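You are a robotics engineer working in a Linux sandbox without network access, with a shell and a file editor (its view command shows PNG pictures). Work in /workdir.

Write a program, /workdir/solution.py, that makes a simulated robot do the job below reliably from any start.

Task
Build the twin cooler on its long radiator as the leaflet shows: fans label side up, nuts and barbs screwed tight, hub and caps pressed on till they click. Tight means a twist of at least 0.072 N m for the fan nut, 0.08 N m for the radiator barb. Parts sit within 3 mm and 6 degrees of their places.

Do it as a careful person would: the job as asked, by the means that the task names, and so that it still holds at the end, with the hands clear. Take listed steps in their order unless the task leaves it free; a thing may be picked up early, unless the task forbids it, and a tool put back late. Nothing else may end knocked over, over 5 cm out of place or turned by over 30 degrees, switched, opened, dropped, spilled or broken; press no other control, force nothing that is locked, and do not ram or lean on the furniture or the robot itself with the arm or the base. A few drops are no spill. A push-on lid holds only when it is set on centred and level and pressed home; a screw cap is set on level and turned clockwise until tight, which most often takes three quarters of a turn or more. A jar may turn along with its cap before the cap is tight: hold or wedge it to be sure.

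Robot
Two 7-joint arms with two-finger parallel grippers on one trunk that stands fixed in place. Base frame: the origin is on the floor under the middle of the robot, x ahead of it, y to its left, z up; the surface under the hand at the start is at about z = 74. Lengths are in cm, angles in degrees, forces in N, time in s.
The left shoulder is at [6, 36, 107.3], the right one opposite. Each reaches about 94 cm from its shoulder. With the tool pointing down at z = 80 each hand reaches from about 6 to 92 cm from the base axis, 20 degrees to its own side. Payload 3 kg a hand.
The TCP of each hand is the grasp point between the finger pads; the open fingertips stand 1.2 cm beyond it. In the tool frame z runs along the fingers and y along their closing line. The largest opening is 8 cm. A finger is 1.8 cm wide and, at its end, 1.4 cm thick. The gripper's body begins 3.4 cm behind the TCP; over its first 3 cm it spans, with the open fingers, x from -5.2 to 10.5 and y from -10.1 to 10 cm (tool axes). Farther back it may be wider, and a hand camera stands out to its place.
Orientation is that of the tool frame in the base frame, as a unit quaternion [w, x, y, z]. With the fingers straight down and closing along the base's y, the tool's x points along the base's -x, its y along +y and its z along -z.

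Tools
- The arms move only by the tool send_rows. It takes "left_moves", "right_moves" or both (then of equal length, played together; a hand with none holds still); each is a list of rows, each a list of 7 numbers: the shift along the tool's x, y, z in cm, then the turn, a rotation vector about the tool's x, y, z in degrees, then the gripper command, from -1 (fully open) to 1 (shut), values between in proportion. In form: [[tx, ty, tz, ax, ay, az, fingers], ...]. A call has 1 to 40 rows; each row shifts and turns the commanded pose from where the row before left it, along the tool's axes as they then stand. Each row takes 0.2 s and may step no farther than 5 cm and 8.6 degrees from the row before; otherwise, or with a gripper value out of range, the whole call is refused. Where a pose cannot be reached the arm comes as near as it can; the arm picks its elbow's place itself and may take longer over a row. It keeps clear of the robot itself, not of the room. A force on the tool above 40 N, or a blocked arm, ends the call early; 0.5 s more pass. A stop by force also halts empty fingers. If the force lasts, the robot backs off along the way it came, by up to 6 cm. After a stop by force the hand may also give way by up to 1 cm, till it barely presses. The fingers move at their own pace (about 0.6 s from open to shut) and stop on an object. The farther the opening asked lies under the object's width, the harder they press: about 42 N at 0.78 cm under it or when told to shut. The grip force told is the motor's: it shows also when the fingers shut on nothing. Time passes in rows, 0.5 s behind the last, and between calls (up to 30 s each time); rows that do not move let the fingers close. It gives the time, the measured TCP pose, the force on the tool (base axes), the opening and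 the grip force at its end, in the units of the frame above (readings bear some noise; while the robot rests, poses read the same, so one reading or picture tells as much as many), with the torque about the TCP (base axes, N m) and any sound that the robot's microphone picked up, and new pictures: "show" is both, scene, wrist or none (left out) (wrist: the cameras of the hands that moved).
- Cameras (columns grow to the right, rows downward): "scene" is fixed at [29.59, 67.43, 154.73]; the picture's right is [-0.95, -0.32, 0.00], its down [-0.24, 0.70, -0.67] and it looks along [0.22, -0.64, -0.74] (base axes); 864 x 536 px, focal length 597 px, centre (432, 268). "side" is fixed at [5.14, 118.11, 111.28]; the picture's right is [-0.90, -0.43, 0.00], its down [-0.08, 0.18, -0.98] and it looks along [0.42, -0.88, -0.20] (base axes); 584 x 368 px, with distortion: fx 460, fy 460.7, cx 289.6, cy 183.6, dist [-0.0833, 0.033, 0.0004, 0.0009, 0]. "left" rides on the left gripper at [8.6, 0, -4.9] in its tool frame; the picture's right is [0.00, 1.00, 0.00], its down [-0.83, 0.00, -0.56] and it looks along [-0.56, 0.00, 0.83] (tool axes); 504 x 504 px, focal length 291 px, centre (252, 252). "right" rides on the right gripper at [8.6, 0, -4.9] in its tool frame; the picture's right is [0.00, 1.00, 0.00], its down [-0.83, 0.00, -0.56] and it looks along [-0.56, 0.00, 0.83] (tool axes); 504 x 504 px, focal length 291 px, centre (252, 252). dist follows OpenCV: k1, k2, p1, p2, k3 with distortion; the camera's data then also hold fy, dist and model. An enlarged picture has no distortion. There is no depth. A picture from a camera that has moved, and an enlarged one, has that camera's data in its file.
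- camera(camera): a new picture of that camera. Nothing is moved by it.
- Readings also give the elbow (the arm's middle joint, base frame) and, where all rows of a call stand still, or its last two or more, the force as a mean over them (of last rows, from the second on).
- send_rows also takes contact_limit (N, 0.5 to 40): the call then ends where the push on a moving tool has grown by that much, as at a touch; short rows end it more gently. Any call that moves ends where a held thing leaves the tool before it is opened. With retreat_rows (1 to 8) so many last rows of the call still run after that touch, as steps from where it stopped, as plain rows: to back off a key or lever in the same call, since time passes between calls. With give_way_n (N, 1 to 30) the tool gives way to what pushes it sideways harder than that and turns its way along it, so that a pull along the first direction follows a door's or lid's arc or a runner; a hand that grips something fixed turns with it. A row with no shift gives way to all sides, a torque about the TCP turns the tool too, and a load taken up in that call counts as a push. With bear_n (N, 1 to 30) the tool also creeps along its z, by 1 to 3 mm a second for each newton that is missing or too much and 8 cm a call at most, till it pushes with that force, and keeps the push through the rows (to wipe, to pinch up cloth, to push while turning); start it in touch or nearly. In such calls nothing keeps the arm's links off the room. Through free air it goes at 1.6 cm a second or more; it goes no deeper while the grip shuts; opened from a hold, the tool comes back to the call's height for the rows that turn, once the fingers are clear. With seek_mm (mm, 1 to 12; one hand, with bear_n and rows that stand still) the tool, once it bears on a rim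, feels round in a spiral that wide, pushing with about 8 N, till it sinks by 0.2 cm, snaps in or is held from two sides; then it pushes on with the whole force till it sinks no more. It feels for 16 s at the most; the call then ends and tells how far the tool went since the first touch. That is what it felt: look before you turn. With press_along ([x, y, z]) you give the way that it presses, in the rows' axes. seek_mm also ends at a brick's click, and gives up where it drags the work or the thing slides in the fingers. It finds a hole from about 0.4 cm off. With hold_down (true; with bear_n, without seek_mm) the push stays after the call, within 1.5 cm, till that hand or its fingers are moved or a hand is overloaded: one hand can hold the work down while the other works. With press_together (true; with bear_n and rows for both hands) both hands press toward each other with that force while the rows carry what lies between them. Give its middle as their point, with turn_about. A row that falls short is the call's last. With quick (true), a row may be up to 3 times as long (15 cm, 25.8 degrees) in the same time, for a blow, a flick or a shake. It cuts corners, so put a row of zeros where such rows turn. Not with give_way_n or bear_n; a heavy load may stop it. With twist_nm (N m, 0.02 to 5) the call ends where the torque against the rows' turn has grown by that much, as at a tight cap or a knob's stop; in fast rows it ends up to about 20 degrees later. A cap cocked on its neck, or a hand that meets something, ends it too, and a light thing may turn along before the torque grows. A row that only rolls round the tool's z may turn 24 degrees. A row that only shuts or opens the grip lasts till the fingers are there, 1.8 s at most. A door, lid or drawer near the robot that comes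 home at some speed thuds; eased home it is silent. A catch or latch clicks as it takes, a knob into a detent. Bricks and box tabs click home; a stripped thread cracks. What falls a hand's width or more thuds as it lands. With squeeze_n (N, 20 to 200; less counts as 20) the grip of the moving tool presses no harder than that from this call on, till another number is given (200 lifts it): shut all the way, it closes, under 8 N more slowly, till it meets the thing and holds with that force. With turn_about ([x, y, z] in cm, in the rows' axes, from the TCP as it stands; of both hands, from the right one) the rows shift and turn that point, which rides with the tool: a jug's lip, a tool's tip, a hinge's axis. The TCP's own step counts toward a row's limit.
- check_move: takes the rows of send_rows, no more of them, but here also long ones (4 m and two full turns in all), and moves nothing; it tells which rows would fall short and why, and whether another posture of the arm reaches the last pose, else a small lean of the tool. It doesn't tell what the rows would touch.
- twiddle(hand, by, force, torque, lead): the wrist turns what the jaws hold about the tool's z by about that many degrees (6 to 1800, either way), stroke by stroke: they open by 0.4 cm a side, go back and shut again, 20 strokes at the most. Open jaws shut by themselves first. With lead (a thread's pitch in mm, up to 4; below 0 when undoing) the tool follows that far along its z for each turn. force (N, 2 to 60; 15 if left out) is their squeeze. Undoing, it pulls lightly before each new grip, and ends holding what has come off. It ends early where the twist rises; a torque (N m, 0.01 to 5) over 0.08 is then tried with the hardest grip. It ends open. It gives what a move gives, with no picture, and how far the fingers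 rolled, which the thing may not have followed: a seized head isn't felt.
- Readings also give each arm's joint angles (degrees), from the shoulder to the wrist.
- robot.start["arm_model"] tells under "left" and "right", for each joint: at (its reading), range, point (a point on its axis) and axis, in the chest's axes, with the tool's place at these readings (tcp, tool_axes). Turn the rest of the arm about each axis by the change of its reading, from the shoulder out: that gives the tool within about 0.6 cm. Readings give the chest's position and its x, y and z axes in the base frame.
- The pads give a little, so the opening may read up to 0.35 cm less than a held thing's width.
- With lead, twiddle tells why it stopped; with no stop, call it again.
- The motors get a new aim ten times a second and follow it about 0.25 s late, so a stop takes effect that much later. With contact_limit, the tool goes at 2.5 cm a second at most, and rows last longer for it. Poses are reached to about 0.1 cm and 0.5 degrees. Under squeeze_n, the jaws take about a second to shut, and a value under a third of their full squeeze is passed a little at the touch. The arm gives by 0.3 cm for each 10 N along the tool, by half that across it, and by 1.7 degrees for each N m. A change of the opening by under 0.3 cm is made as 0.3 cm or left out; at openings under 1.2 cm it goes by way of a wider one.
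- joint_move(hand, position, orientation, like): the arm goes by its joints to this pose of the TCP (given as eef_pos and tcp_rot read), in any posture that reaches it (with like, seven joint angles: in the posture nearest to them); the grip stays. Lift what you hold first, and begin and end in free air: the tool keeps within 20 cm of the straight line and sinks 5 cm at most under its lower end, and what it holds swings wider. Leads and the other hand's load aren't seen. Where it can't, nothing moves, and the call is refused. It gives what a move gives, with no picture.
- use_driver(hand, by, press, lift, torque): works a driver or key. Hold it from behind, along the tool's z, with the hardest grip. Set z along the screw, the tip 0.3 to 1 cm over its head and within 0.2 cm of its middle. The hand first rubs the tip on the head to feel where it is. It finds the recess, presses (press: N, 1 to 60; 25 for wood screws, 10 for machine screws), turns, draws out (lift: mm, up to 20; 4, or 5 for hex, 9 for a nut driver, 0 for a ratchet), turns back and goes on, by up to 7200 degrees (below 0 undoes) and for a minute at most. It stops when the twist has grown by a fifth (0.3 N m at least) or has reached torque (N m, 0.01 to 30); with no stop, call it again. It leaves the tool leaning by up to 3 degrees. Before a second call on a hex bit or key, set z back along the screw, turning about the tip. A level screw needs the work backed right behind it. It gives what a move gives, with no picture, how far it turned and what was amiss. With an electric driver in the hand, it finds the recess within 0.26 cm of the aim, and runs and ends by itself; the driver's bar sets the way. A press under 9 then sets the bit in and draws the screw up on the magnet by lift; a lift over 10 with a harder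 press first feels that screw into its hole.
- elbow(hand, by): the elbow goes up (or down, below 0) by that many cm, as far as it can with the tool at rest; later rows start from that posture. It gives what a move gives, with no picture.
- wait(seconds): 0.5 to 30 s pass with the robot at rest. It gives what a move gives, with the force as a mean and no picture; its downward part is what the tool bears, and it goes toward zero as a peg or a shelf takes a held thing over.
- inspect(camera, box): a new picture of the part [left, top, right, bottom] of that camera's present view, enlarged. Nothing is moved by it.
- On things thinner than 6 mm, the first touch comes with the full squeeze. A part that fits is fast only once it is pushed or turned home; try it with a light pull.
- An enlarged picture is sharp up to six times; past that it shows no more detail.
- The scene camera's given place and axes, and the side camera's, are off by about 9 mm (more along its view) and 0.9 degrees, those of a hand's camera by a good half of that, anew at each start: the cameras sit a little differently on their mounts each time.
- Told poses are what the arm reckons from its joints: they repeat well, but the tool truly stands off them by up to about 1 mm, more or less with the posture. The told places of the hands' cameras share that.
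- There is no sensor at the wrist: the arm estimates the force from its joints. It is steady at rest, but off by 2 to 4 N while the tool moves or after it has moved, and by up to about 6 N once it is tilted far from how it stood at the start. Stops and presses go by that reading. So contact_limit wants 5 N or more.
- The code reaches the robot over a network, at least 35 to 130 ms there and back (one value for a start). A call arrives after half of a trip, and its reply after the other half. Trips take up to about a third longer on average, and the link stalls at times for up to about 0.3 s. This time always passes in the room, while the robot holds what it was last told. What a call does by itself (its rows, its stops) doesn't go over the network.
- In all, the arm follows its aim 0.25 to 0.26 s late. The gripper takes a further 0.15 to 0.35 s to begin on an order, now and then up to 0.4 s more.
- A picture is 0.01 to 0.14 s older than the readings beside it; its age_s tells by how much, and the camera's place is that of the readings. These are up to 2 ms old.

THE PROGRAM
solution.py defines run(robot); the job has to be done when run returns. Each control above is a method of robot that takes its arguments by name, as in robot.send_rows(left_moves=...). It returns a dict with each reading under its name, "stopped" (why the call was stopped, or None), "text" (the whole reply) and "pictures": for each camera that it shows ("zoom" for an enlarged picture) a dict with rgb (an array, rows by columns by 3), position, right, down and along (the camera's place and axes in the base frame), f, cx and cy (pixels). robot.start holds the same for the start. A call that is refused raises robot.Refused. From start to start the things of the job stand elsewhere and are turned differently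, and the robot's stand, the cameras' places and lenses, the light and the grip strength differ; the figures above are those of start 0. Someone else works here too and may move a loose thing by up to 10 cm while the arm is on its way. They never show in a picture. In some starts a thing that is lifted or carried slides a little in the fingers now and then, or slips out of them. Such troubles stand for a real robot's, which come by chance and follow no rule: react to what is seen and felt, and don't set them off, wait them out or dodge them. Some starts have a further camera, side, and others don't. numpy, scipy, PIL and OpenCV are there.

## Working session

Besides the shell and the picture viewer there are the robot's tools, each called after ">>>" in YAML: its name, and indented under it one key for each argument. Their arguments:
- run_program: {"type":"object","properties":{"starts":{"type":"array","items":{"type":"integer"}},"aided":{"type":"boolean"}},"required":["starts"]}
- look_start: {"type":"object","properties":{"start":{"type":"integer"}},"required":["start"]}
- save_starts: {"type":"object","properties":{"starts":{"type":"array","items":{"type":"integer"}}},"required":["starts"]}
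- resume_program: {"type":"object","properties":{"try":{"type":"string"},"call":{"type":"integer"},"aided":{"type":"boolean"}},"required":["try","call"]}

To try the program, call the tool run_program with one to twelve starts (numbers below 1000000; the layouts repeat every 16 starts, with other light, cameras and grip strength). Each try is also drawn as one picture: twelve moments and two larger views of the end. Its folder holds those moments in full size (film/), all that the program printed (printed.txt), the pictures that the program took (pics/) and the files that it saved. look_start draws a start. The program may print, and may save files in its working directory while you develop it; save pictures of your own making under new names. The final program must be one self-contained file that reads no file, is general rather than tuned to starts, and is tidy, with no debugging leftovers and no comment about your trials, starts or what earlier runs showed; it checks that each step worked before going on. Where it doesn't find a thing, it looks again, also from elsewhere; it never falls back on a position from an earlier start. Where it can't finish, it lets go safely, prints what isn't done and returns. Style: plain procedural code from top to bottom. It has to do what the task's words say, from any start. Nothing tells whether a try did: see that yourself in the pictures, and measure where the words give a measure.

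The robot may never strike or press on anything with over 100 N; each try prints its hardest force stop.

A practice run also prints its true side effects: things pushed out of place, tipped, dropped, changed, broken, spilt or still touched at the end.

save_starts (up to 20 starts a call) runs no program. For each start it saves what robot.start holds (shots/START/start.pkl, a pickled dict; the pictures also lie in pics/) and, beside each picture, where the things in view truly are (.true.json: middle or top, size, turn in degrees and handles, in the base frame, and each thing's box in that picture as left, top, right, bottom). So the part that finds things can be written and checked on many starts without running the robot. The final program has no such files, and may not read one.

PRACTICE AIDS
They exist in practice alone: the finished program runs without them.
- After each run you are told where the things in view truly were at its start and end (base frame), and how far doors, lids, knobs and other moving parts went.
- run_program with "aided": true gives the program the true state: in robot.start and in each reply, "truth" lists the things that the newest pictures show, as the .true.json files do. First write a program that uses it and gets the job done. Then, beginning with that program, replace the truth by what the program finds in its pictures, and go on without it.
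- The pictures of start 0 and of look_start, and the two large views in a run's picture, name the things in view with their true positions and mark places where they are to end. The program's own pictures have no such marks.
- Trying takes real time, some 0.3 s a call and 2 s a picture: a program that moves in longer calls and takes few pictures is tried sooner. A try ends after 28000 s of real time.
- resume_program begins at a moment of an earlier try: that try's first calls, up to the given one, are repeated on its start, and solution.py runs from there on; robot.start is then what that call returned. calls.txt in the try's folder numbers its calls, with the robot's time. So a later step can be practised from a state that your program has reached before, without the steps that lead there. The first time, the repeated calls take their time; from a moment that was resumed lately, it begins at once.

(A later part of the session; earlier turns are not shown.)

```bash
cd /workdir; cat src/h_handle.py
```

```text
# ---------------------------------------------------------------- taking and setting down

PAD_OUTLINE = np.array([(x * side, 0, z) for x, z in ((0.9, -0.5), (0.9, 1.0), (0.72, 1.2)) for side in (-1, 1)])
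TILT_RANGE = (-31, 47)

# The uses of the grips that are tried in turn, and the slimmer margin that the arm keeps for them as a last resort.
GRIP_TIERS = ((("fit", "turn"), None), (("shift",), None), (("pry",), None),
              (("fit", "shift", "pry"), 0.4), (("fit", "shift", "pry"), 0.0))


def grip_choice(stance, span, cost, use, room=1.0, side=0):
    """use: "fit" if the part can be fitted from this grip, "turn" if stood up, "shift" or "pry" if only moved.

    side: to which side of the fingers the part hangs, if it is not held by its middle."""
    return Record(stance=np.array(stance, float), span=span, width=span + room, cost=cost, use=use, side=side)


def pinch(point, yaw, tilt, lowest, roll=0.0):
    """The stance that has the pads' middle over a point and their lowest corner at a height."""
    frame = tool_pose((0, 0, 0, yaw, tilt, roll))
    x, y, _ = point - carry(frame, (0, 0, 0.4))
    return np.array([x, y, lowest - carry(frame, PAD_OUTLINE)[:, 2].min(), yaw, tilt, roll])


def off_table(stance, width):
    """The stance, raised if the fingers would graze the table."""
    return raised(stance, max(0, TABLE + 0.1 - carry(tool_pose(stance), spread_fingers(width))[:, 2].min()))


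def standing_grips(kind, frame):
    """Grips on a part that stands upright or nearly so."""
    if kind is SHROUD:
        spots = [(heading(wall) * 5.65, wall + 90 * side, side) for wall in range(0, 360, 90) for side in (1, -1)]
    else:
        turns = {"fan": range(0, 360, 90), "hub": (90, 270)}.get(kind.name, range(0, 360, 15))
        spots = [(np.zeros(3), turn, 0) for turn in turns]
    choices = []
    for point, turn, side in spots:
        for tilt in (0, 12, -12, 24, -24, 36):
            stance = off_table(stance_of(frame @ tool_pose(pinch(point, turn, tilt, kind.foot)), 0), kind.span + 1.2)
            use = "shift" if tilt or (kind is GUARD and turn not in DIAGONALS) else "fit"
            choices.append(grip_choice(stance, kind.span, abs(tilt) / 20, use, 1.15 if kind is SHROUD else 1, side))
    return choices


def lying_grips(kind, frame):
    """Grips on a small part that lies on its side or stands on its head."""
    axis, choices, on_head = frame[:3, 2], [], lean(frame) > 150
    waist, middle = carry(frame, (0, 0, kind.waist)), middle_of(kind, frame)
    floor = max(TABLE, carry(frame, kind.hull)[:, 2].min() if on_head else waist[2] - kind.radius)
    if kind is HUB:
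        sides, span = [frame[:3, 1], -frame[:3, 1]], 4.4
    else:
        sides, span = [heading(bearing(axis) + turn) for turn in (range(0, 360, 30) if on_head else (90, 270))], kind.span
    for side in sides:
        for tilt in (*TILT_RANGE, TILT_RANGE[0] + 6, TILT_RANGE[1] - 6):
            for gap in (0.12, 0.3, 0.5):
                stance = pinch(middle, bearing(side) - 90, tilt, floor + gap, np.degrees(np.arcsin(side[2])))
                tool = tool_pose(stance)
                if not on_head:
                    stance[:3] += (kind.heel - ((carry(tool, PAD_OUTLINE) - frame[:3, 3]) @ axis).min()) * axis
                if (on_head or tool[:3, 2] @ axis < -0.2) and gap < kind.radius - 0.2:
                    choices.append(grip_choice(stance, span, 2 * gap + 0.5 * (tilt not in TILT_RANGE), "turn"))
    for turn in (0, 90, 180, 270) if not on_head else ():
        endwise = turn % 180 > 0
        for skew in (0, -12, 12, -24, 24):
            for tilt in (0, 15, -15, 30, -30, 45):
                for gap in (0.12, 0.3, 0.5):
                    stance = pinch(middle if endwise else waist, bearing(sides[0]) - 90 + turn + skew, tilt, floor + gap)
                    if kind is HUB and not endwise:
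                        stance[:3] += 0.5 * axis
                    cost = abs(tilt) / 30 + abs(skew) / 8 + 2 * gap + 0.7 * (endwise and kind is not HUB)
                    if gap < kind.radius - 0.2 and (abs(skew) < 20 or kind is not HUB):
                        choices.append(grip_choice(stance, kind.height if endwise else span, cost, "shift", 1 + abs(skew) / 24))
    return choices


def awkward_grips(kind, frame, nips=False):
    """Leaning, skew and off-centre grips that get a small part out of a tight spot.

    nips: many more grips, with just the pads' corners, anywhere from the part's middle to near its ends."""
    dice, count = np.random.default_rng(0), 150000 if nips else 9000
    stances = dice.uniform((0, 0, 0, 0, -45, -14), (0, 0, 0, 360, 62, 14), (count, 6))
    spots = dice.uniform((-0.5, -3, 0.3), (0.5, 3, 1.0), (count, 3))
    along = dice.uniform(-1, 1, count) * (kind.height / 2 - 0.3) * nips
    stances[::2, 5], spots[1::2, 1] = 0, 0
    if nips:
        stances[:, 5], spots = 0, np.sign(spots) * (0.55, 0, 1.0)
    turns = tool_pose(stances)[:, :3, :3]
    stances[:, :3] = middle_of(kind, frame) + np.outer(along, frame[:3, 2]) - (turns @ spots[..., None])[..., 0]
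    spans = np.ptp(turns[:, :, 1] @ carry(frame, kind.hull).T, axis=1)
    rooms = 0.9 + 2 * np.abs(spots[:, 1]) + np.abs(along)
    skews = np.abs(wrap(stances[:, 3] - bearing(frame[:3, 1 if kind is HUB else 2]), 90)) * (kind is HUB or 40 < lean(frame) < 150)
    costs = 2 + np.abs(stances[:, 4:] / (45, 10)).sum(1) + np.abs(spots * (1.5, 0.6, 1.5)).sum(1) + 4 * np.abs(along)
    return [grip_choice(stance, span, cost, "pry", room)
            for stance, span, cost, room in zip(stances, spans, costs + skews / (10 if kind is HUB else 25), rooms) if span + room <= 8]


def grips(hand, choices, floor):
    """Those of some grips that are in reach and clear, also as the fingers close, the best first."""
    stances = unwound(hand, np.reshape([choice.stance for choice in choices], (-1, 6)))
    widths, spans = np.reshape([(choice.width, choice.span) for choice in choices], (-1, 2)).T
    costs = strain(hand, stances, widths, floor)
    good = np.flatnonzero(np.isfinite(costs))
    costs[good] += 0.3 * strain(hand, [cruising(hand, stance) for stance in stances[good]], widths[good], floor)
    for index in good:
        if headroom(floor.bare, tool_pose(stances[[index]]), np.vstack(spread_fingers(np.arange(spans[index], widths[index], 1.2)))) < 0:
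            costs[index] = np.inf
    found = [Record(**{**vars(choice), "hand": hand, "stance": stance, "cost": choice.cost + cost})
             for choice, stance, cost in zip(choices, stances, costs) if np.isfinite(cost)]
    return sorted(found, key=lambda choice: choice.cost)


def best_grip(kind, frame, floor, fitters, favourite=None, tiers=GRIP_TIERS):
    """The grip that brings a part to its seat soonest, or None. Its steps: how often the part is set down before.

    fitters: the (hand, side) pairs that can fit it."""
    small, found = kind.period != 90, []
    upright = lean(frame) < 40 or not small
    choices = standing_grips(kind, frame) if upright else lying_grips(kind, frame)
    for uses, margin in tiers:
        if small and "pry" in uses:
            choices = awkward_grips(kind, frame, nips=margin is not None)
        if margin is not None:
            floor = with_margins(floor.bare, 0.2, margin)
        for hand in HANDS:
            for choice in grips(hand, [choice for choice in choices if choice.use in uses], floor):
                ready = choice.use == "fit" and (hand, choice.side) in fitters
                choice.steps = 0 if ready else 1 + (choice.use != "turn" and not upright) + (lean(frame) > 150)
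                choice.cost += 4 * choice.steps + 0.7 * (hand not in dict(fitters)) - (hand == favourite)
                found.append(choice)
        if found and ("pry" in uses or min(choice.cost - 4 * choice.steps for choice in found) < 3.5):
            break
    return min(found, key=lambda choice: choice.cost, default=None)


def take(part, views, choice):
    """Grips a part that was just studied."""
    hand, kind = choice.hand, part.kind
    arm = job.arms[hand]
    job.snags.append(Record(hand=hand, stance=choice.stance, size=0.6))
    travel(hand, raised(choice.stance, np.ptp(carry(part.frame, kind.hull)[:, 2]) + 1.8), choice.width + 1.5)
    view = look(hand) if kind.period == 90 else zoom_on(hand, part)
    _, frame = fit_loose([*views, view], part, part.frame, 0.2)
    frame, score = refine([view], kind.form, frame, [0.03, 0.03, 0.02, 0.05, 0.05, 0.5], 0.1, lambda view: things_in(view, part))
    trace("hover", choice.use, choice.stance, score, six(inverse(part.frame) @ frame), view=view, form=kind.form, frame=frame)
    if score < 0.7 * kind.least:
        lose(part)
    shift = middle_of(kind, frame) - middle_of(kind, part.frame)
    stance, part.frame = choice.stance + [*shift, 0, 0, 0], frame
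    glide(hand, stance + [*(1.4 * frame[:3, 2] if kind.period == 90 else (kind.radius + 0.6) * UP), 0, 0, 0], width=choice.width)
    feel_way(hand, stance, contact_limit=7)
    if tool_now(hand)[2, 3] > stance[2] + 0.3:
        part.sure = False
        raise Setback(f"the fingers did not get down beside the {kind.name}")
    set_fingers(hand, 0)
    trace("shut", opening(hand), choice.span, tool_now(hand)[:3, 3] - stance[:3])
    narrowest = min(choice.span, kind.span) if choice.use in ("shift", "pry") else choice.span
    if not max(0.08, narrowest - 0.45) < opening(hand) < choice.span + 0.5:
        set_fingers(hand, choice.width)
        job.misses.append((kind, middle_of(kind, frame)))
        if part.astray and doubt(kind, middle_of(kind, frame)) < 0.5:
            lose(part)
        raise Setback(f"the {kind.name} was not gripped")
    tool = look(hand).tool
    part.grip, part.frame, part.astray, part.searches = inverse(tool) @ frame, None, False, 0
    arm.held, arm.held_width = part, opening(hand)
    centre_in_grip(part, choice)
    feel_grip(hand, 0.08)
    job.snags.pop()


def centre_in_grip(part, choice):
    """Allows for the closing fingers pushing the part to their middle."""
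    if part.kind is SHROUD:
        part.grip[1, 3] = np.sign(part.grip[1, 3]) * 5.83
    else:
        part.grip[1, 3] -= middle_of(part.kind, part.grip)[1]


def let_go(hand, room=1.0):
    arm = job.arms[hand]
    part = arm.held
    part.frame, part.sure, arm.held = tool_now(hand) @ part.grip, False, None
    set_fingers(hand, max(1.3, arm.held_width + room))
    move(hand, raised(arm.stance, part.kind.height + 1.5))


def rest_attitudes(hand, stand_up):
    """The tool's tilts and rolls that bring the held part near to standing, or else to lying level."""
    tool, part = tool_now(hand), job.arms[hand].held
    axis = (tool @ part.grip)[:3, 2]
    goal = UP if stand_up or axis[2] > 0.75 else unit(axis * [1, 1, 0])
    if axis @ goal < -0.8:
        return [(TILT_RANGE[int(job.arms[hand].stance[4] < 0)] * share, 0) for share in (1, 0.85)]
    tilt, roll = stance_of(pose(turn=Rotation.align_vectors(goal, axis)[0].as_rotvec(degrees=True)) @ tool, 0)[4:]
    return sorted({(np.clip(tilt, TILT_RANGE[0] + ease, TILT_RANGE[1] - ease), roll) for ease in (0, 4, 8)},
                  key=lambda attitude: abs(attitude[0] - tilt))


def rest_stances(hand, tilt, roll, fitters, floor):
    """Stances that set the held part on a free spot of the table, and their costs."""
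    arm = job.arms[hand]
    kind, grip, width = arm.held.kind, arm.held.grip, opening(hand) + 1.2
    spots = corners(np.arange(24, 76, 2.0), np.arange(-60, 52, 2.0), (TABLE,))
    room = cv2.distanceTransform((floor.bare < TABLE + 0.05).astype(np.uint8), cv2.DIST_L2, 5)[cells(spots)] * CELL
    reach = [length((spots - shoulder(other))[:, :2]) for other in dict(fitters) or HANDS]
    costs = np.maximum(0, np.abs(np.array(reach) - 54) - 12).min(0) / 5 + length(spots - arm.stance[:3]) / 25
    costs += np.maximum(0, kind.radius + 4 - room) / 2
    costs[~on_table(spots, kind.radius + 4.5) | (room < kind.radius + 0.8)] = np.inf
    for other in job.parts:
        if other.kind is SHROUD and other.frame is not None:
            costs[length((spots - other.frame[:3, 3])[:, :2]) < 7] = np.inf
    order = [index for index in np.argsort(costs)[:130] if np.isfinite(costs[index])]
    stances, totals = [np.zeros((0, 6))], [np.zeros(0)]
    for yaw in range(0, 360, 20):
        tool = tool_pose((0, 0, 0, yaw, tilt, roll))
        frame, tips = tool @ grip, carry(tool, spread_fingers(width))[:, 2].min()
        offset = np.array([*middle_of(kind, frame)[:2], min(carry(frame, kind.hull)[:, 2].min(), tips - 0.05)])
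        footprint = carry(frame, kind.skin) - offset
        clear = [index for index in order if floor.wide[cells(spots[index] + footprint)].max() < TABLE + 0.05]
        stances.append(unwound(hand, np.column_stack([spots[clear] - offset, np.tile([yaw, tilt, roll], (len(clear), 1))])))
        totals.append(costs[clear] + np.abs(stances[-1][:, 3] - arm.stance[3]) / 150)
    stances, totals = np.vstack(stances), np.concatenate(totals)
    return stances, totals + strain(hand, stances, width, floor)


def next_cost(kind, frame, floor, fitters):
    """The cost of taking a part again from a pose, even if it rolls or turns a little as it is let go."""
    middle, worst = middle_of(kind, frame), 0
    roll = 1.8 * np.cross(frame[:3, 2], UP) if lean(frame) > 40 else np.array([0.3, 0.3, 0])
    for way, turn in ((0, 0), (1, 12), (-1, -12), (1, -12), (-1, 12))[:5 if lean(frame) > 40 else 3]:
        moved = pose(middle + way * roll, UP * turn * (1 if lean(frame) > 40 else 0.3)) @ pose(-middle) @ frame
        then = best_grip(kind, moved, floor, fitters, tiers=GRIP_TIERS[:1])
        if then is None:
            return 14 if way else 25
        worst = max(worst, then.cost)
    return worst


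def resting_place(hand, fitters, stand_up):
    """The stance that sets the held part down where it can best be taken again."""
    part, floor, found = job.arms[hand].held, ground(), []
    for rank, (tilt, roll) in enumerate(rest_attitudes(hand, stand_up)):
        stances, costs = rest_stances(hand, tilt, roll, fitters, floor)
        for _ in range(45):
            if not np.isfinite(costs).any():
                break
            stance, cost = stances[costs.argmin()], costs.min()
            costs += 2 * np.exp(-np.square(length((stances - stance) * [0.16, 0.16, 0, 0.02, 0, 0])))
            if np.isfinite(strain(hand, [cruising(hand, stance)], opening(hand), floor)[0]):
                frame = set_level(part.kind, tool_pose(stance) @ part.grip)[0]
                then = next_cost(part.kind, frame, floor, fitters)
                found.append((cost + rank + then + 4 * sum(apart(stance, spot) < 3 for spot in part.rests), stance))
                if found[-1][0] - cost - rank < 2 + 4.5 * (lean(frame) > 40):
                    return min(found, key=lambda place: place[0])[1]
    if not found:
        raise Setback(f"there is no room to set the {part.kind.name} down")
    return min(found, key=lambda place: place[0])[1]


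def put_down(hand, fitters, stand_up=False):
    part = job.arms[hand].held
    stance = resting_place(hand, fitters, stand_up)
    part.rests.append(stance)
    travel(hand, raised(stance, 1.8))
    feel_grip(hand)
    stance = raised(stance, TABLE - 0.04 - carry(tool_pose(stance) @ part.grip, part.kind.hull)[:, 2].min())
    stance = off_table(stance, opening(hand) + 1.4)
    reply = feel_way(hand, stance, contact_limit=6)
    trace("set", stance, bool(reply["stopped"]), reply[hand + "_ft_force"], lean(tool_now(hand) @ part.grip))
    check_hold(hand)
    let_go(hand, 1.4)
    part.frame = set_level(part.kind, part.frame)[0]


def loose_parts(kind):
    """The parts of a kind that wait to be fitted. Those that were lost are looked for, near by at first."""
    def waiting():
        return [part for part in job.parts if part.kind is kind and part.seat is None]

    for part in waiting():
        if part.frame is None and (part.searches > 2 or not search_near(part, part.last_seen)):
            job.parts, job.stale = [other for other in job.parts if other is not part], True
    if job.stale or not waiting():
        survey()
        for end in (-8, 8):
            part = new_part(kind)
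            if sum(other.kind is kind for other in job.parts) < kind.count and search_near(part, carry(job.radiator, (end, 0, 0))):
                job.parts.append(part)
    if not waiting() or (kind.period == 90 and sum(other.kind is kind for other in job.parts) < kind.count):
        job.stale = True
        raise Setback(f"a {kind.name} was not found")
    return waiting()


def fetch(kind, seat):
    """Gets a part of a kind into a hand that can fit it on a seat, standing it up or handing it over on the way."""
    for _ in range(8):
        loose = loose_parts(kind)
        fitters = hands_for(kind, seat, ground(*loose))
        choices = [best_grip(kind, part.frame, ground(part), fitters) for part in loose]
        costs = [(choice.cost if choice else 30 + 40 * part.sure) - 15 * part.astray
                 + length((part.frame - job.radiator @ seat)[:3, 3]) / 25 for part, choice in zip(loose, choices)]
        part, choice = loose[np.argmin(costs)], choices[np.argmin(costs)]
        hand = choice.hand if choice else min(HANDS, key=lambda hand: viewpoint(hand, part.frame[:3, 3], 16)[1])
        views = study(hand, part)
        part.seat = seat_under(hand, part)
        if part.seat is not None:
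            part.fast = kind.period == 90
            raise Setback(f"the {kind.name} is on a seat already")
        choice = best_grip(kind, part.frame, ground(part), fitters, hand)
        trace("plan", kind.name, fitters, hand, choice and (choice.hand, choice.use, choice.steps, round(choice.cost, 2)))
        if choice is None and all(other.sure for other in loose) and not any(choices):
            job.stale = True
            raise Setback(f"no {kind.name} can be gripped")
        if choice is not None and choice.hand == hand:
            take(part, views, choice)
            glide(hand, raised(job.arms[hand].stance, 1.5))
            if choice.steps == 0:
                return hand
            put_down(hand, fitters, choice.use == "turn")
    raise Setback(f"the {kind.name} could not be got ready")
```

```bash
cd /workdir; cat src/e_room.py
```

```text
# ---------------------------------------------------------------- reach and clearance

CELL = 0.2
CRUISE = TABLE + 9.2
FOLDED = np.array([25, -10, 0, 138, 0, 52, 0])
PARKING = {"left": (27, 48, 112, 30, 0, 0), "right": (29, -37, 112, 0, 0, 0)}
GRID_ORIGIN, GRID_SIZE = np.array([-20.0, -110.0]), (750, 1000)
SIDESTEPS = np.array([np.zeros(6)] + [[*(far * heading(way)), 0, 0, 0] for far in (1.5, 3, 5, 7) for way in (180, 90, 270, 135, 225)])

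FINGER_POINTS = np.vstack([skin(piece, 0.3) for piece in finger_pieces(0.2)])
BODY_POINTS = np.vstack([skin(piece, 1.0) for piece in (
    solid(np.vstack([corners((-2.0, 2.0), (-10.2, 10.2), (-3.4,)), corners((-2.9, 2.9), (-10.3, 10.3), (-6, -11))])),
    block((-5.2, -2.5), (-4, 4), (-8.2, -4.4)),
    solid([(x, y, z) for x, z in ((9.4, -4.8), (10.7, -6.8), (7.3, -6.2), (8.6, -8.5), (2, -11), (2, -8)) for y in (-2.3, 2.3)]),
    block((-3.5, 3.5), (-9, 9), (-16, -11)),
    barrel([(4.5, -10.7), (5.0, -16), (5.5, -26)], count=16))])
BALL = unit(corners(*[(-1, -0.4, 0.4, 1)] * 3))


def arm_chain(hand, angles):
    """For rows of joint angles: the joints' points and axes, and the tool's poses."""
    model = job.arms[hand].model
    turn, shift, points, axes = Rotation.identity(len(angles)), np.zeros((len(angles), 3)), [], []
    for point, axis, change in zip(model.point, model.axis, np.radians(angles - model.at).T):
        points.append(turn.apply(point) + shift)
        axes.append(turn.apply(unit(axis)))
        joint = Rotation.from_rotvec(axes[-1] * change[:, None])
        turn, shift = joint * turn, joint.apply(shift - points[-1]) + points[-1]
    tools = np.tile(np.eye(4), (len(angles), 1, 1))
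    tools[:, :3, :3], tools[:, :3, 3] = turn.as_matrix() @ model.tool_axes.T, turn.apply(model.tcp) + shift + job.chest
    return np.stack(points, 1) + job.chest, np.stack(axes, 1), tools


def shoulder(hand):
    return job.arms[hand].model.point[0] + job.chest


def middle_yaw(hand, point):
    """The yaw at which the last joint is in the middle of its range."""
    return bearing((np.asarray(point)[..., :2] - shoulder(hand)[:2]).T) + (-45 if hand == "left" else 45)


def unwound(hand, stance):
    stance = np.array(stance, float)
    middle = middle_yaw(hand, stance)
    stance[..., 3] = middle + wrap(stance[..., 3] - middle)
    return stance


def elbow_limit():
    """The least y at which an elbow keeps off the wall."""
    return -39.0 if job.corner is None else job.corner[1, 3] + 14.2


def postures(hand, stances):
    """How awkward some stances are (infinite if out of reach), and their joint angles.

    The elbow is straight up, or swung in as far as the wall needs."""
    model, side = job.arms[hand].model, -1 if hand == "left" else 1
    goals, swing = tool_pose(stances), middle_yaw(hand, stances) - 45 * side
    angles, cramped = np.tile([0.0, 10, 0, 110, 0, 60, 0], (len(stances), 1)), np.zeros(len(stances), bool)
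    angles[:, 0], angles[:, 6] = side * swing, side * (swing - stances[:, 3])
    low, high = (model.range + [7, -7]).T
    low[[2, 3, 5]], high[2:4] = (-70, 36, 12), (70, 171)
    for step in range(20):
        points, axes, tools = arm_chain(hand, angles)
        intrusion = elbow_limit() - points[:, 3, 1]
        cramped = intrusion > 0 if step == 10 else cramped
        if step > 10 and not cramped.any():
            break
        turns = Rotation.from_matrix(goals[:, :3, :3] @ tools[:, :3, :3].transpose(0, 2, 1)).as_rotvec()
        miss = np.column_stack([(goals - tools)[:, :3, 3] / 30, turns, np.where(cramped, intrusion / 10, -np.radians(angles[:, 2]))])
        swivel = np.where(cramped[:, None], np.cross(axes, points[:, 3, None] - points)[..., 1] * (np.arange(7) < 3) / 10, np.eye(7)[2])
        rates = np.dstack([np.cross(axes, tools[:, None, :3, 3] - points) / 30, axes, swivel])
        change = np.linalg.solve(rates @ rates.transpose(0, 2, 1) + 0.003 * np.eye(7), rates @ miss[..., None])[..., 0]
        angles = np.clip(angles + np.clip(np.degrees(change), -30, 30), low, high)
    costs = np.maximum(0, 1 - np.minimum(angles - low, high - angles) / 25)[:, [1, 3, 4, 5, 6]].sum(1)
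    costs += np.abs(angles[:, [2, 4]]).sum(1) / 120 + np.maximum(0, 66 - angles[:, 3]) / 14
    return np.where(length(miss * [1, 1, 1, 1, 1, 1, 0.1]) < 0.004, costs, np.inf), angles


def place_of(part):
    return job.radiator @ part.seat if part.seat is not None else part.frame


def cells(points):
    index = np.round((points[..., :2] - GRID_ORIGIN) / CELL).astype(int)
    return np.clip(index[..., 0], 0, GRID_SIZE[0] - 1), np.clip(index[..., 1], 0, GRID_SIZE[1] - 1)


def pile(heights, piece, frame):
    """Raises a height map to the top of a convex piece."""
    points = carry(frame, piece.points)
    rows, columns = cells(points)
    mask = np.zeros((np.ptp(rows) + 1, np.ptp(columns) + 1), np.uint8)
    cv2.fillConvexPoly(mask, cv2.convexHull(np.column_stack([columns - columns.min(), rows - rows.min()]).astype(np.int32)), 1)
    index = np.argwhere(mask) + [rows.min(), columns.min()]
    planes = piece.planes @ inverse(frame)
    planes = planes[planes[:, 2] > 0.2]
    tops = -((index * CELL + GRID_ORIGIN) @ planes[:, :2].T + planes[:, 3]) / planes[:, 2]
    heights[tuple(index.T)] = np.maximum(heights[tuple(index.T)], tops.min(1, initial=points[:, 2].max()))


def widened(heights, by):
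    size = 2 * round(by / CELL) + 1
    return cv2.dilate(heights, cv2.getStructuringElement(cv2.MORPH_ELLIPSE, (size, size)))


def with_margins(heights, near, wide):
    """A height map as it is, with a margin for the fingers, and with one for the rest of the arm."""
    return Record(bare=heights, near=widened(heights, near), wide=widened(heights, wide))


def ground(*but):
    """The heights of all that is known to stand on the table."""
    heights = np.full(GRID_SIZE, TABLE, np.float32)
    things = [(part.kind.bulk, place_of(part)) for part in job.parts if not any(part is other for other in but)]
    for pieces, frame in [(RADIATOR.bulk, job.radiator)] + things + job.fixtures:
        for piece in pieces if frame is not None else ():
            pile(heights, piece, frame)
    return with_margins(heights, 0.2, 0.8)


def grounded(points):
    """The points, moved up or down onto the table or the broad thing that lies there."""
    things = [(RADIATOR.bulk[:5], job.radiator)] + [(pieces[:1], frame) for pieces, frame in job.fixtures[2:]]
    things += [(part.kind.bulk, place_of(part)) for part in job.parts if part.kind.period == 90]
    feet, far = np.reshape(points, (-1, 3)) * [1, 1, 0] + TABLE * UP, 5000
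    hits = [first_hits(piece, carry(inverse(frame), feet.mean(0) + far * UP), carry(inverse(frame), feet))
            for pieces, frame in things if frame is not None for piece in pieces]
    return (feet + np.outer(1 - np.minimum(np.min(hits, 0), 1), far * UP)).reshape(np.shape(points))


def headroom(heights, frames, points):
    """For each pose, the least height of its points over a height map."""
    points = points @ frames[:, :3, :3].transpose(0, 2, 1) + frames[:, None, :3, 3]
    return (points[..., 2] - heights[cells(points)]).min(1)


def spread_fingers(width):
    """The fingers' points at an opening, or at each of some openings."""
    return FINGER_POINTS + np.sign(FINGER_POINTS) * [0, 1, 0] * (np.asarray(width)[..., None, None] / 2 - 0.1)


def hand_clear(frames, width, floor, gap, load=None):
    """Which of some tool poses keep the hand off all things.

    gap: the least height of the fingers, and of the load (points in the tool frame), over what is under them."""
    widths, chosen = np.broadcast_to(width, len(frames)), np.arange(len(frames))
    tests = [lambda some: headroom(floor.wide, frames[some], BODY_POINTS[::16]) > 0.35,
             lambda some: headroom(floor.near, frames[some], spread_fingers(widths[some])) > gap,
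             lambda some: headroom(floor.wide, frames[some], BODY_POINTS) > 0.35]
    if load is not None:
        tests.append(lambda some: headroom(floor.wide, frames[some], load) > gap)
    for test in tests:
        chosen = np.concatenate([some[test(some)] for some in np.array_split(chosen, len(chosen) // 100 + 1)])
    return np.isin(np.arange(len(frames)), chosen)


def forearm_clear(hand, angles, floor):
    """Which of some postures keep the forearm, which bulges inward at the wrist, off all things."""
    points, axes, _ = arm_chain(hand, angles)
    line = points[:, 4, None] + np.array([0, 0.25, 0.5, 1])[:, None] * (points[:, 3] - points[:, 4])[:, None]
    bulge = line[:, :2] + (-6 if hand == "left" else 6) * axes[:, 5, None]
    rim = (np.hstack([line, bulge])[:, :, None] + 7 * BALL).reshape(len(angles), -1, 3)
    return (rim[..., 2] > floor.wide[cells(rim)]).all(1)


def apart(stances, other):
    return length((stances - other) * [1, 1, 1, 0.05, 0.05, 0])


def strain(hand, stances, width, floor, gap=0.02):
    """How awkward each stance is; infinite where it is out of reach, by the other arm, or the arm would touch something."""
    stances = np.asarray(stances, float).reshape(-1, 6)
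    frames, costs = tool_pose(stances), np.full(len(stances), np.inf)
    ends = frames[:, None, :3, 3] - np.array([0, 18])[:, None] * frames[:, None, :3, 2]
    own, across = (length((ends - shoulder(side))[..., :2]).min(1) for side in (hand, other_hand(hand)))
    chosen = np.flatnonzero((length(stances[:, :3] - shoulder(hand)) < 100) & (across > 38))
    chosen = chosen[hand_clear(frames[chosen], np.broadcast_to(width, len(stances))[chosen], floor, gap)]
    if len(chosen):
        awkward, angles = postures(hand, stances[chosen])
        costs[chosen] = np.where(forearm_clear(hand, angles, floor), awkward, np.inf)
    snags = sum(apart(stances, snag.stance) < snag.size for snag in job.snags if snag.hand == hand)
    return costs + np.maximum(0, 48 - across) / 8 + np.maximum(0, own - across - 12) / 8 + 3 * snags


def load_of(hand):
    part = job.arms[hand].held
    return None if part is None else carry(part.grip, part.kind.skin)


def outer_points(hand):
    """Points on the hand and its load, in the tool frame."""
    return np.vstack([BODY_POINTS, *spread_fingers([0.2, 8])] + ([] if job.arms[hand].held is None else [load_of(hand)]))


def cruising(hand, stance, height=CRUISE):
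    """The stance, raised till the hand and its load are above a height."""
    return raised(stance, max(0, height - stance[2] - (outer_points(hand) @ tool_pose(stance)[2, :3]).min()))


def roomy(hand, stance, floor):
    """The stance, or the nearest one beside it at which the hand is clear."""
    stances = stance + SIDESTEPS
    return stances[hand_clear(tool_pose(stances), 8, floor, 0.6, load_of(hand)).argmax()]


def routes(hand, goal, floor):
    """Ways to get over a goal, the plainest first: a stance above the hand, and the postures from there on.

    Both ends keep away from the wall and the leaflet. The roundabout ways draw the arm in and turn the wrist there."""
    start, ends, floor = job.arms[hand].stance, [], with_margins(floor.bare, 3.8, 3.8)
    for height in (0.3, 2, 4, 7, 11, 17, 24, 29):
        up, over = (roomy(hand, cruising(hand, stance, CRUISE + height), floor) for stance in (start, goal))
        costs, (first, middle, last) = postures(hand, unwound(hand, [up, raised((up + over) / 2, 2), over]))
        if apart(up, start) < 0.01 or not np.isfinite(costs[0]):
            up, first = ends[-1][:2] if ends else (start, joints_now(hand))
        if np.isfinite(costs[2]):
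            ends.append((up, first, last))
            if height < 10:
                yield up, [first, last]
                yield from [(up, [first, middle, last])] if np.isfinite(costs[1]) else []
    for share in (0, 0.3, 0.6, 1):
        for up, first, last in ends:
            for turn in (0, -20, 20) if share else (0,):
                pulls = [share * (FOLDED + [turn, 0, 0, 0, 0, 0, end[6]] - end) for end in (first, last)]
                yield up, [first, first + pulls[0], last + pulls[1], last] if share else [first, last]


def swings_clear(hand, angles, width, floor, airy):
    """Whether the arm, going evenly from posture to posture, keeps high over the table and off all things.

    airy: the height map with the wider margin that the hand keeps in a swing."""
    way = np.vstack([np.linspace(first, last, int(np.abs(last - first).max() / 2) + 2) for first, last in zip(angles, angles[1:])])
    points, _, tools = arm_chain(hand, way)
    lowest = (tools[:, 2, :3] @ outer_points(hand).T).min(1) + tools[:, 2, 3]
    return lowest.min() > CRUISE - 0.2 and points[:, 3, 1].min() > min(elbow_limit() - 1, points[0, 3, 1] - 0.2) \
        and hand_clear(tools[1:], width, airy, 0.6, load_of(hand)).all() and forearm_clear(hand, way[1:], floor).all()


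def swing(hand, angles, halvings=2):
    """Moves the arm by its joints to a posture, in halves if the robot refuses it. Tells whether it got there."""
    arm = job.arms[hand]
    stance = stance_of(arm_chain(hand, angles[None])[2][0], wound_yaw(hand, angles))
    x, y, z, w = Rotation.from_matrix(tool_pose(stance)[:3, :3]).as_quat().tolist()
    try:
        reply = call("joint_move", hand=hand, position=stance[:3].tolist(), orientation=[w, x, y, z], like=angles.tolist())
    except job.robot.Refused:
        trace("REFUSED", hand, stance, angles, joints_now(hand))
        return halvings > 0 and all(swing(hand, posture, halvings - 1) for posture in ((joints_now(hand) + angles) / 2, angles))
    arm.stance, arm.command = stance, tool_pose(stance)
    if np.abs(joints_now(hand) - angles).max() > 15: trace("posture off", joints_now(hand) - angles, angles)
    arrive(hand, reply)
    settle(hand, reply)
    return True


def travel(hand, goal, width=None):
    """Takes the hand through free air to a stance, once the other one is out of the way."""
    if not job.arms[other_hand(hand)].parked:
        park(other_hand(hand))
    job.arms[hand].parked = False
    go_round(hand, goal, width)


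def set_off(hand, goal, width, least):
    """Rises and steps aside to where a clear route of at least so many postures begins. Returns those that follow."""
    arm, floor = job.arms[hand], ground()
    checks = max(opening(hand), width or 0), floor, with_margins(floor.bare, 2.4, 2.4)
    ways = (way for way in routes(hand, goal, floor) if len(way[1]) >= least and swings_clear(hand, way[1], *checks))
    for up, (first, *angles) in islice(ways, 4):
        for stance in (raised(arm.stance, up[2] - arm.stance[2]), up):
            if apart(stance, arm.stance) > 0.01:
                glide(hand, stance, width=width)
        if np.abs(joints_now(hand) - first).max() < 3 or swings_clear(hand, [joints_now(hand), *angles], *checks):
            return angles
        trace("start off", hand, joints_now(hand) - first, first)
    return []


def go_round(hand, goal, width):
    """Rises straight up, swings over the goal, high enough for wherever the radiator may be, and sinks straight down."""
    arm, goal = job.arms[hand], unwound(hand, goal)
    ways = (set_off(hand, goal, width, least) for least in (2, 3, 4))
    if not any(angles and all(swing(hand, posture) for posture in angles) for angles in ways):
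        job.snags.append(Record(hand=hand, stance=goal, size=6))
        raise Setback(f"there is no free way for the {hand} hand")
    if length((goal - arm.stance)[:2]) > 0.5:
        glide(hand, raised(goal, arm.stance[2] - goal[2]), contact_limit=12)
    low = cruising(hand, goal)[2] > goal[2] + 0.01
    if arm.stance[2] > goal[2] + 0.2 or (width is not None and arm.fingers != 1 - width / 4):
        glide(hand, goal, width=width, **({"contact_limit": 12} if low else {}))


def feel_way(hand, stance, **options):
    """Moves to a stance. As a contact limit may also trip in free air, it goes on from an early stop while it gets farther."""
    for _ in range(4):
        before = tool_now(hand)[:3, 3]
        reply = move(hand, stance, **options)
        if "as much as was asked" not in (reply["stopped"] or ""):
            break
        reply["arrived"] = length(tool_now(hand)[:3, 3] - stance[:3]) < 0.4
        if reply["arrived"] or length(tool_now(hand)[:3, 3] - before) < 0.4:
            break
    return reply


def glide(hand, stance, **options):
    """A move through what should be free air."""
    settle(hand, feel_way(hand, stance, **options))


def settle(hand, reply):
    """Checks a move through free air. What it missed its aim by is allowed for in the next one."""
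    arm = job.arms[hand]
    check_hold(hand)
    if not reply["arrived"]:
        job.stale = job.stale or bool(reply["stopped"])
        raise Setback(f"the {hand} hand was stopped on its way")
    miss = inverse(arm.command) @ tool_now(hand)
    arm.command = arm.command @ pose(0.4 * miss[:3, 3], 0.4 * turn_of(miss))


def check_hold(hand):
    arm = job.arms[hand]
    if arm.held is not None and opening(hand) < max(0.06, arm.held_width - 0.55):
        part, arm.held = arm.held, None
        part.last_seen = middle_of(part.kind, tool_now(hand) @ part.grip)
        raise Setback(f"the {part.kind.name} slipped out")


def park(hand):
    go_round(hand, np.array(PARKING[hand], float), None)
    job.arms[hand].parked = True
```

```bash
cd /workdir; ls runs | tail -15; cat dev/L.sh; W=220 dev/L.sh 030_160 440 600 2>&1 | head -90
```

```text
028_start45
029_start13
029_start29
030_start160
030_start161
030_start162
030_start165
030_start166
030_start167
030_start168
030_start169
030_start170
030_start172
030_start173
030_start174
#!/bin/bash
# L.sh run from to [regex]
awk -v a=$2 -v b=$3 '{n=substr($1,2)+0} n>=a&&n<=b' /workdir/runs/$1*/log.txt | grep -E "${4:-.}" | grep -vE "checkpoint${5:+|$5}" | sed -E 's/np\.(float|int)64//g; s/ +/ /g; s/\[ /[/g; s/the twist at the wrist rose to the torque asked for/TQ/; s/([0-9]\.[0-9][0-9])[0-9]+/\1/g' | cut -c1-${W:-150}
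awk: fatal: cannot open file `/workdir/runs/030_160*/log.txt' for reading: No such file or directory
```

```bash
cd /workdir; W=220 dev/L.sh 030_start160 440 600 2>&1 | head -70; sed -n 524,545p runs/030_start160/calls.txt | cut -c1-330
```

```text
[440] radiator 3 0.48 0.61 [-0.02 -0.01 0.02 -0.02 0.14 -0.09] 73.91
[441] fitted shroud 0.77 0.05 -0.07 0.30
[446] study fan 0.82 0.08 [60.29 -33.22 74.00] 0.00
[446] plan fan [('right', 0), ('left', 0)] right ('right', 'fit', 0, (-0.32))
[450] hover fit [60.29 -33.22 76.70 90.22 0.00 -0.00] 0.68 [-0.00 -0.03 -0.02 0.08 -0.02 -0.01]
[453] shut 3.92 4.0 [0.01 0.05 0.03]
[459] grip fan 0.56 [0.01 -0.00 -0.01 0.04 -0.12 0.00] 0.22
[467] grip fan 0.59 [-0.00 0.02 -0. -0.01 -0.05 -0.05] 0.12
[472] radiator 5 0.46 0.53 [0.14 0.04 0.20 0.12 -0.48 0.06 ] 74.11
[472] way right [65.00 -15.22 80.68 85.13 0.09 -0.24 ] 10 0.10
[478] grip fan 0.55 [0.01 -0.01 0.00 -0.07 0.00 0.05] 0.37
[483] radiator 5 0.52 0.53 [-0.04 0.01 -0.04 0.01 0.29 0.05] 74.07
[485] set on fan -0.12 False [-0.5, 0.6, -0.6]
[490] radiator 3 0.64 0.60 [-0.01 -0.04 -0.07 -0.17 0.05 -0.07] 73.99
[491] fitted fan 0.76 0.04 -0.00 0.19
[496] study fan 0.8 0.08 [60.88 17.38 73.90] 0.00
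[496] plan fan [('right', 0), ('left', 0)] left ('left', 'fit', 0, (-0.52))
[500] hover fit [60.88 17.38 76.60 -116.45 0.00 0.00] 0.68 [0.04 0.01 -0.02 0.01 0.08 -0.02]
[503] shut 3.92 4.0 [-0.01 -0.00 0.02]
[507] grip fan 0.59 [0.04 0.00 0.02 -0.09 -0.07 -0.36] 0.17
[513] grip fan 0.62 [-0.00 -0.00 -0.00 0.11 -0.00 0.26] 0.30
[518] radiator 5 0.52 0.51 [-0.11 -0.00 -0.04 0.18 0.29 0.01 ] 73.95
[518] way left [66.01 -3.33 80.72 -95.24 0.29 0.01 ] 10 0.01
[522] grip fan 0.63 [0.00 0.00 -0.00 0.06 -0.00 -0.02] 0.19
[527] radiator 5 0.46 0.44 [-0.00 0.01 0.05 0.15 0.01 -0.01] 74.00
[529] set on fan 2.06 False [-1.7, 2.3, 1.7]
[530] sought 1.83 [0.36 0.21 1.83 0.06 0.00 0.15] ['the left tool went since the first touch: [0.32, 0.14, -0.21]']
[534] grip fan 0.63 [0.00 -0.00 0.03 -0.06 0.26 -0.42] 0.21
[539] radiator 5 0.18 0.17 [-0.03 -0.19 0.00 -0.26 -0.19 0.60] 74.00
[543] radiator 5 0.19 0.17 [-0.03 -0.21 -0.03 -0.35 -0.21 0.65] 73.96
[543] SETBACK the radiator is not where it was
[549] SETBACK the left hand was stopped on its way
[556] grip fan 0.59 [-0.00 -0.00 0.01 0.13 0.49 -0.48] 0.66
[557] set [71.98 39.93 76.78 -100. -0.03 -0.00] False [0.1, -0.6, 1.4] 0.58
[594] refind [0.09 0.18 0.15 0.18 0.13 0.14] [-1.77 -16.38 0.05 -0.2 -0.25 -6.73]
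[596] refind [0.09 0.18 0.15 0.18 0.13 0.14 0.07 0.15 0.13 0.14 0.14 0.14] [-1.77 -16.38 0.05 -0.2 -0.25 -6.73]
[598] refind [0.09 0.18 0.15 0.18 0.13 0.14 0.07 0.15 0.13 0.14 0.14 0.14 0.06 0.13 0.13 0.11 0.11 0.13] [-1.77 -16.38 0.05 -0.2 -0.25 -6.73]
[598] cand fan [72.2 40. ] 0.97 0.69 0.04
[598] cand fan [67.6 7.4] 0.16 0.13 0.01
[598] cand guard [42.8 14.2] 0.86 0.42 0.01
[598] cand guard [45. -31.8] 0.82 0.42 0.00
[598] cand guard [53.4 33.2] 0.63 0.04 0.0
[598] cand guard [35.2 2.2] 0.62 0.08 0.00
[598] cand guard [36. 33.8] 0.60 0.04 0.00
[598] cand cap [47. -50.2] 0.99 0.58 89.99
[598] cand cap [65. -53.6] 0.98 0.62 90.0
[598] cand cap [41.6 -41. ] 0.97 0.79 90.00
[598] cand cap [35.4 -35.6] 0.96 0.69 90.00
[598] cand nut [36.2 34. ] 0.99 0.66 179.99
[598] cand nut [35. 2.2] 0.99 0.54 0.00
[598] cand nut [37.6 24.6] 0.98 0.63 179.98
[598] cand nut [53.4 33.6] 0.97 0.57 180.0
[598] cand nut [59.4 -2.6] 0.53 0.44 90.00
[598] cand nut [75.2 24. ] 0.52 0.27 179.99
[598] cand nut [74.8 21.6] 0.52 0.39 89.99
524 856.1 s inspect
525 856.2 s inspect
526 856.4 s inspect
527 856.5 s inspect
528 858.5 s send_rows
529 860.3 s send_rows
530 877.5 s send_rows
531 879.6 s send_rows
532 879.7 s camera
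533 880.1 s inspect
534 880.2 s inspect
535 880.5 s camera
536 880.8 s inspect
537 880.9 s inspect
538 881.1 s inspect
539 881.2 s inspect
540 883.3 s inspect
541 883.4 s inspect
542 883.5 s inspect
543 883.7 s inspect
544 886.3 s send_rows
545 892.0 s send_rows
```

```bash
cd /workdir; W=220 dev/L.sh 030_start162 1 2400 "set on fan|sought|way |SETBACK|radiator . 0.[12]" | head -60; cat dev/m.py; ls runs/030_start160 | head; ls runs/030_start160/pics | sed -n 1,5p; grep -h "set on fan" runs/0[23]*/log.txt | awk '{printf "%.2f ", $5}'
```

```text
[111] way right [46.86 -17.26 78.94 196.39 0.50 0.28] 130 1.09
[236] way right [52.05 -17.31 78.97 114.51 0.69 -0.40] 130 0.85
[323] way left [49.55 10.65 78.51 -180.68 -0.78 0.34] 10 0.77
[362] way right [49.67 -2.75 78.43 179.82 -0.03 0.00] 10 0.57
[435] way left [55.28 -8.85 78.38 -90.35 0.04 0.21] 10 0.00
[483] way left [49.57 2.96 80.70 -90.35 0.10 -0.07] 10 0.46
[496] set on fan -0.13 False [-1.5, 0.9, 3.6]
[542] way right [49.55 -8.97 80.68 89.77 0.10 0.06] 10 0.62
[559] set on fan 1.82 False [-1.1, -2.0, -6.4]
[560] sought 1.79 [0.12 -0.31 1.79 0.95 -0.27 -0.02] ['the right tool went since the first touch: [0.11, -0.34, -0.02]']
[571] radiator 5 0.19 0.16 [0.05 0.17 0.00 -0.17 -0.05 -0.71] 74.06
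[575] radiator 5 0.14 0.17 [0.66 -0.35 -0.13 -0.15 -0.07 -0.34] 73.91
[575] SETBACK the radiator is not where it was
[581] SETBACK the right hand was stopped on its way
[587] SETBACK the right hand was stopped on its way
[593] SETBACK the right hand was stopped on its way
"""montage of trace pictures: m.py run n1 n2 ... (call numbers or globs)"""
import sys,glob,cv2,numpy as np
run=glob.glob('/workdir/runs/'+sys.argv[1]+'*')[0] if not sys.argv[1].startswith('/') else sys.argv[1]
fs=[f for a in sys.argv[2:] for f in sorted(glob.glob(run+('/v%04d_*.jpg'%int(a) if a.isdigit() else '/'+a)))]
n=min(len(fs),3 if len(fs)<=6 and len(fs)!=4 else 4); S=420 if n<=3 else 340
ims=[cv2.resize(cv2.imread(f),(S,S),interpolation=cv2.INTER_AREA) for f in fs]
while len(ims)%n: ims.append(np.zeros_like(ims[0]))
cv2.imwrite('/workdir/pics/a.png',np.vstack([np.hstack(ims[i:i+n]) for i in range(0,len(ims),n)])); print(len(fs))
calls.txt
film
film.png
log.txt
pics
printed.txt
solution.py
state_0000.pkl
state_0152.pkl
state_0277.pkl
000_left.json
000_left.png
000_right.json
000_right.png
000_scene.json
-0.11 -0.11 -0.05 0.01 -0.07 -0.01 -0.11 -0.09 -0.12 -0.01 3.04 -0.03 -0.14 -0.12 -0.08 0.10 -0.13 -0.11 -0.19 1.89 -0.15 -0.00 -0.13 -0.08 -0.06 -0.17 0.05 -0.16 0.01 -0.10 -0.15 -0.13 -0.02 -0.10 -0.07 -0.11 -0.09 -0.15 -0.10 -0.10 -0.10 -0.01 -0.13 2.07 -0.13 1.82 -0.10 -0.14 -0.02 -0.08 -0.09 2.07 -0.10 -0.04 -0.05 -0.14 -0.14 -0.19 -0.24 -0.09 -0.00 -0.15 
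```

```bash
cd /workdir; cat dev/x_common.py; cat dev/res.py; cat dev/p13.py; cat dev/e4.py; cat dev/e1.py
```

```text
import pickle, time, os
np.set_printoptions(precision=3, suppress=True, linewidth=170)
NCALL=[0]; NPIC=[0]
_call=call
def call(control,**a):
    NCALL[0]+=1
    r=_call(control,**a)
    if 'right_elbow' in r and getattr(job,'corner',None) is not None:
        e=r['right_elbow'][1]-job.corner[1,3]
        if e<13.0: trace('ELBOW',control,e,joints_now('right'),tool_now('right')[:3,3])
    t=[l for l in r.get('text','').split('\n') if 'leant' in l or 'crack' in l or 'passed its limit' in l]
    if t: trace('HARD',control,t[0][:120],'L',joints_now('left'),'R',joints_now('right'))
    return r
KINDS_={k.name:k for k in (RADIATOR,BARB,HUB,SHROUD,FAN,GUARD,NUT,CAP)}
class _P(pickle.Pickler):
    def persistent_id(self,o): return next((n for n,k in KINDS_.items() if o is k),None)
class _U(pickle.Unpickler):
    def persistent_load(self,n): return KINDS_[n]
def checkpoint(name,**more):
    job.more=more
    with open(f'state_{NCALL[0]:04d}.pkl','wb') as f: _P(f).dump((NCALL[0],{k:v for k,v in vars(job).items() if k!='robot'}))
    trace('checkpoint',name)
def restore(robot,run,n):
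    import glob
    NCALL[0],st=_U(open(glob.glob(f'/workdir/runs/{run}*/state_{n:04d}.pkl')[0],'rb')).load(); vars(job).update(st); job.robot=robot; job.snags=[s for s in job.snags if not isinstance(s,tuple)]
    for p in job.parts:
        vars(p).setdefault('fast',p.seat is not None)
        for k,v in vars(new_part(p.kind)).items(): vars(p).setdefault(k,v)
def keep_log(views,ahead):
    pack=lambda V:[{**{k:x for k,x in vars(v).items() if k not in('free','tones','held')},'rgb':cv2.imencode('.png',v.rgb)[1]} for v in V]
    pickle.dump((pack(views),pack(ahead),{h:a.mount for h,a in job.arms.items()}),open(f'survey_{NCALL[0]:04d}.pkl','wb'))
def six(F): return np.r_[F[:3,3],turn_of(F)]
def trace(*a,view=None,form=None,frame=None,but=None):
    print(f'[{NCALL[0]}]',*[round(float(x),3) if isinstance(x,(float,np.floating)) else x for x in a],flush=True)
    if view is not None:
        im=(255*(view.rgb/255.)**0.7).astype(np.uint8)
        if frame is not None:
            for p in outline(view,form,frame,things_in(view,but) if but is not None else fingers_in(view),spacing=8).pixels: cv2.circle(im,tuple(np.round(p*16).astype(int).tolist()),13,(0,255,0),-1,cv2.LINE_AA,4)
        cv2.putText(im,f'{NCALL[0]} {a[0]}',(3,16),0,0.6,(255,0,255),2)
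        NPIC[0]+=1; cv2.imwrite(f'v{NCALL[0]:04d}_{NPIC[0]%10}{a[0]}.jpg',im[...,::-1])
def report(r,hand,*a): trace(*a,(r['stopped'] or '')[:70],'tcp',tool_now(hand)[:3,3],'F',np.array(r[hand+'_ft_force']),'w',opening(hand),[l for l in r['text'].split('\n') if 'sound' in l.lower() or 'click' in l.lower()])

def extra(r): return [l for l in r['text'].split('\n') if not l.startswith(('left_','right_','chest'))]
START=int(os.getcwd().split('start')[-1]) if '_start' in os.getcwd() else 0
LIMIT=[2600,8]; _trace=trace; _last=[None]
def trace(*a,**k):
    if a[0]=='SETBACK': LIMIT[1]-=1
    if NCALL[0]>LIMIT[0] or LIMIT[1]<0: print('DEV LIMIT'); raise SystemExit
    _trace(*a,**k)
import builtins, atexit
_LOG=open('log.txt','a') if '_start' in os.getcwd() else None
def print(*a,**k):
    if _LOG: builtins.print(*a,file=_LOG,flush=True)
    else: builtins.print(*a,**k)
    if _LOG and any(w in ' '.join(map(str,a[:2])) for w in ('LIMIT','REFUSED','Not done','leant')): builtins.print(' '.join(map(str,a))[:110])

def note_search(part,point,views,found):
    found=sorted(found,key=lambda f:-f[0])
    trace('near',part.kind.name,point,[(round(s,2),middle_of(part.kind,f).round(1).tolist(),round(lean(f))) for s,f in found[:3]],view=views[0] if views else None,form=part.kind.form,frame=found[0][1] if found else None)
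    if _LOG:
        V=[{**{k:x for k,x in vars(v).items() if k not in('free','tones','held')},'rgb':cv2.imencode('.png',v.rgb)[1]} for v in views]
        with open(f'near_{NCALL[0]:04d}.pkl','wb') as f: _P(f).dump((part,point,V,{k:v for k,v in vars(job).items() if k!='robot'}))
def wake(robot):
    restore(robot,*RESUME); job.reading=robot.start
    for h in HANDS: resync(h)
    PREP()
PREP=lambda:None
LIMIT[:]=[260,5]
class Done(Exception): pass
_lp=loose_parts; _pd=put_down
def loose_parts(kind):
    L=_lp(kind); trace('caps',[middle_of(kind,p.frame).round(1).tolist() for p in L])
    return [max(L,key=lambda p:p.frame[0,3])]
def put_down(*a):
    _pd(*a); raise Done
def build():
    try:
        for _ in range(4):
            checkpoint('fit')
            attempt(fetch,CAP,CAP.seats[0])
            for hand in HANDS: any(attempt(free_hand, hand) for _ in range(3))
    except Done: print('DEV LIMIT done')
LIMIT[:]=[2300,16]
def all_truths():
    t=call('camera',camera='scene').get('truth') or []
    return t if isinstance(t,list) else t.get('things',t)
def truths(kind): return [(x['centre'],x['size'],x['yaw']) for x in all_truths() if x['name'].endswith(kind.name)]
_note=note_search
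def note_search(part,point,views,found):
    job.truth=truths(part.kind); trace('truth',job.truth); _note(part,point,views,found)
_attempt=attempt
def attempt(action,*arguments):
    ok=_attempt(action,*arguments)
    if not ok and action is fit:
        T=all_truths(); trace('TRUE',[(x['name'][-6:],x['centre'],x['yaw']) for x in T if x['name'].endswith((arguments[0].name,'radiator'))])
    return ok
LIMIT[:]=[2300,16]
```

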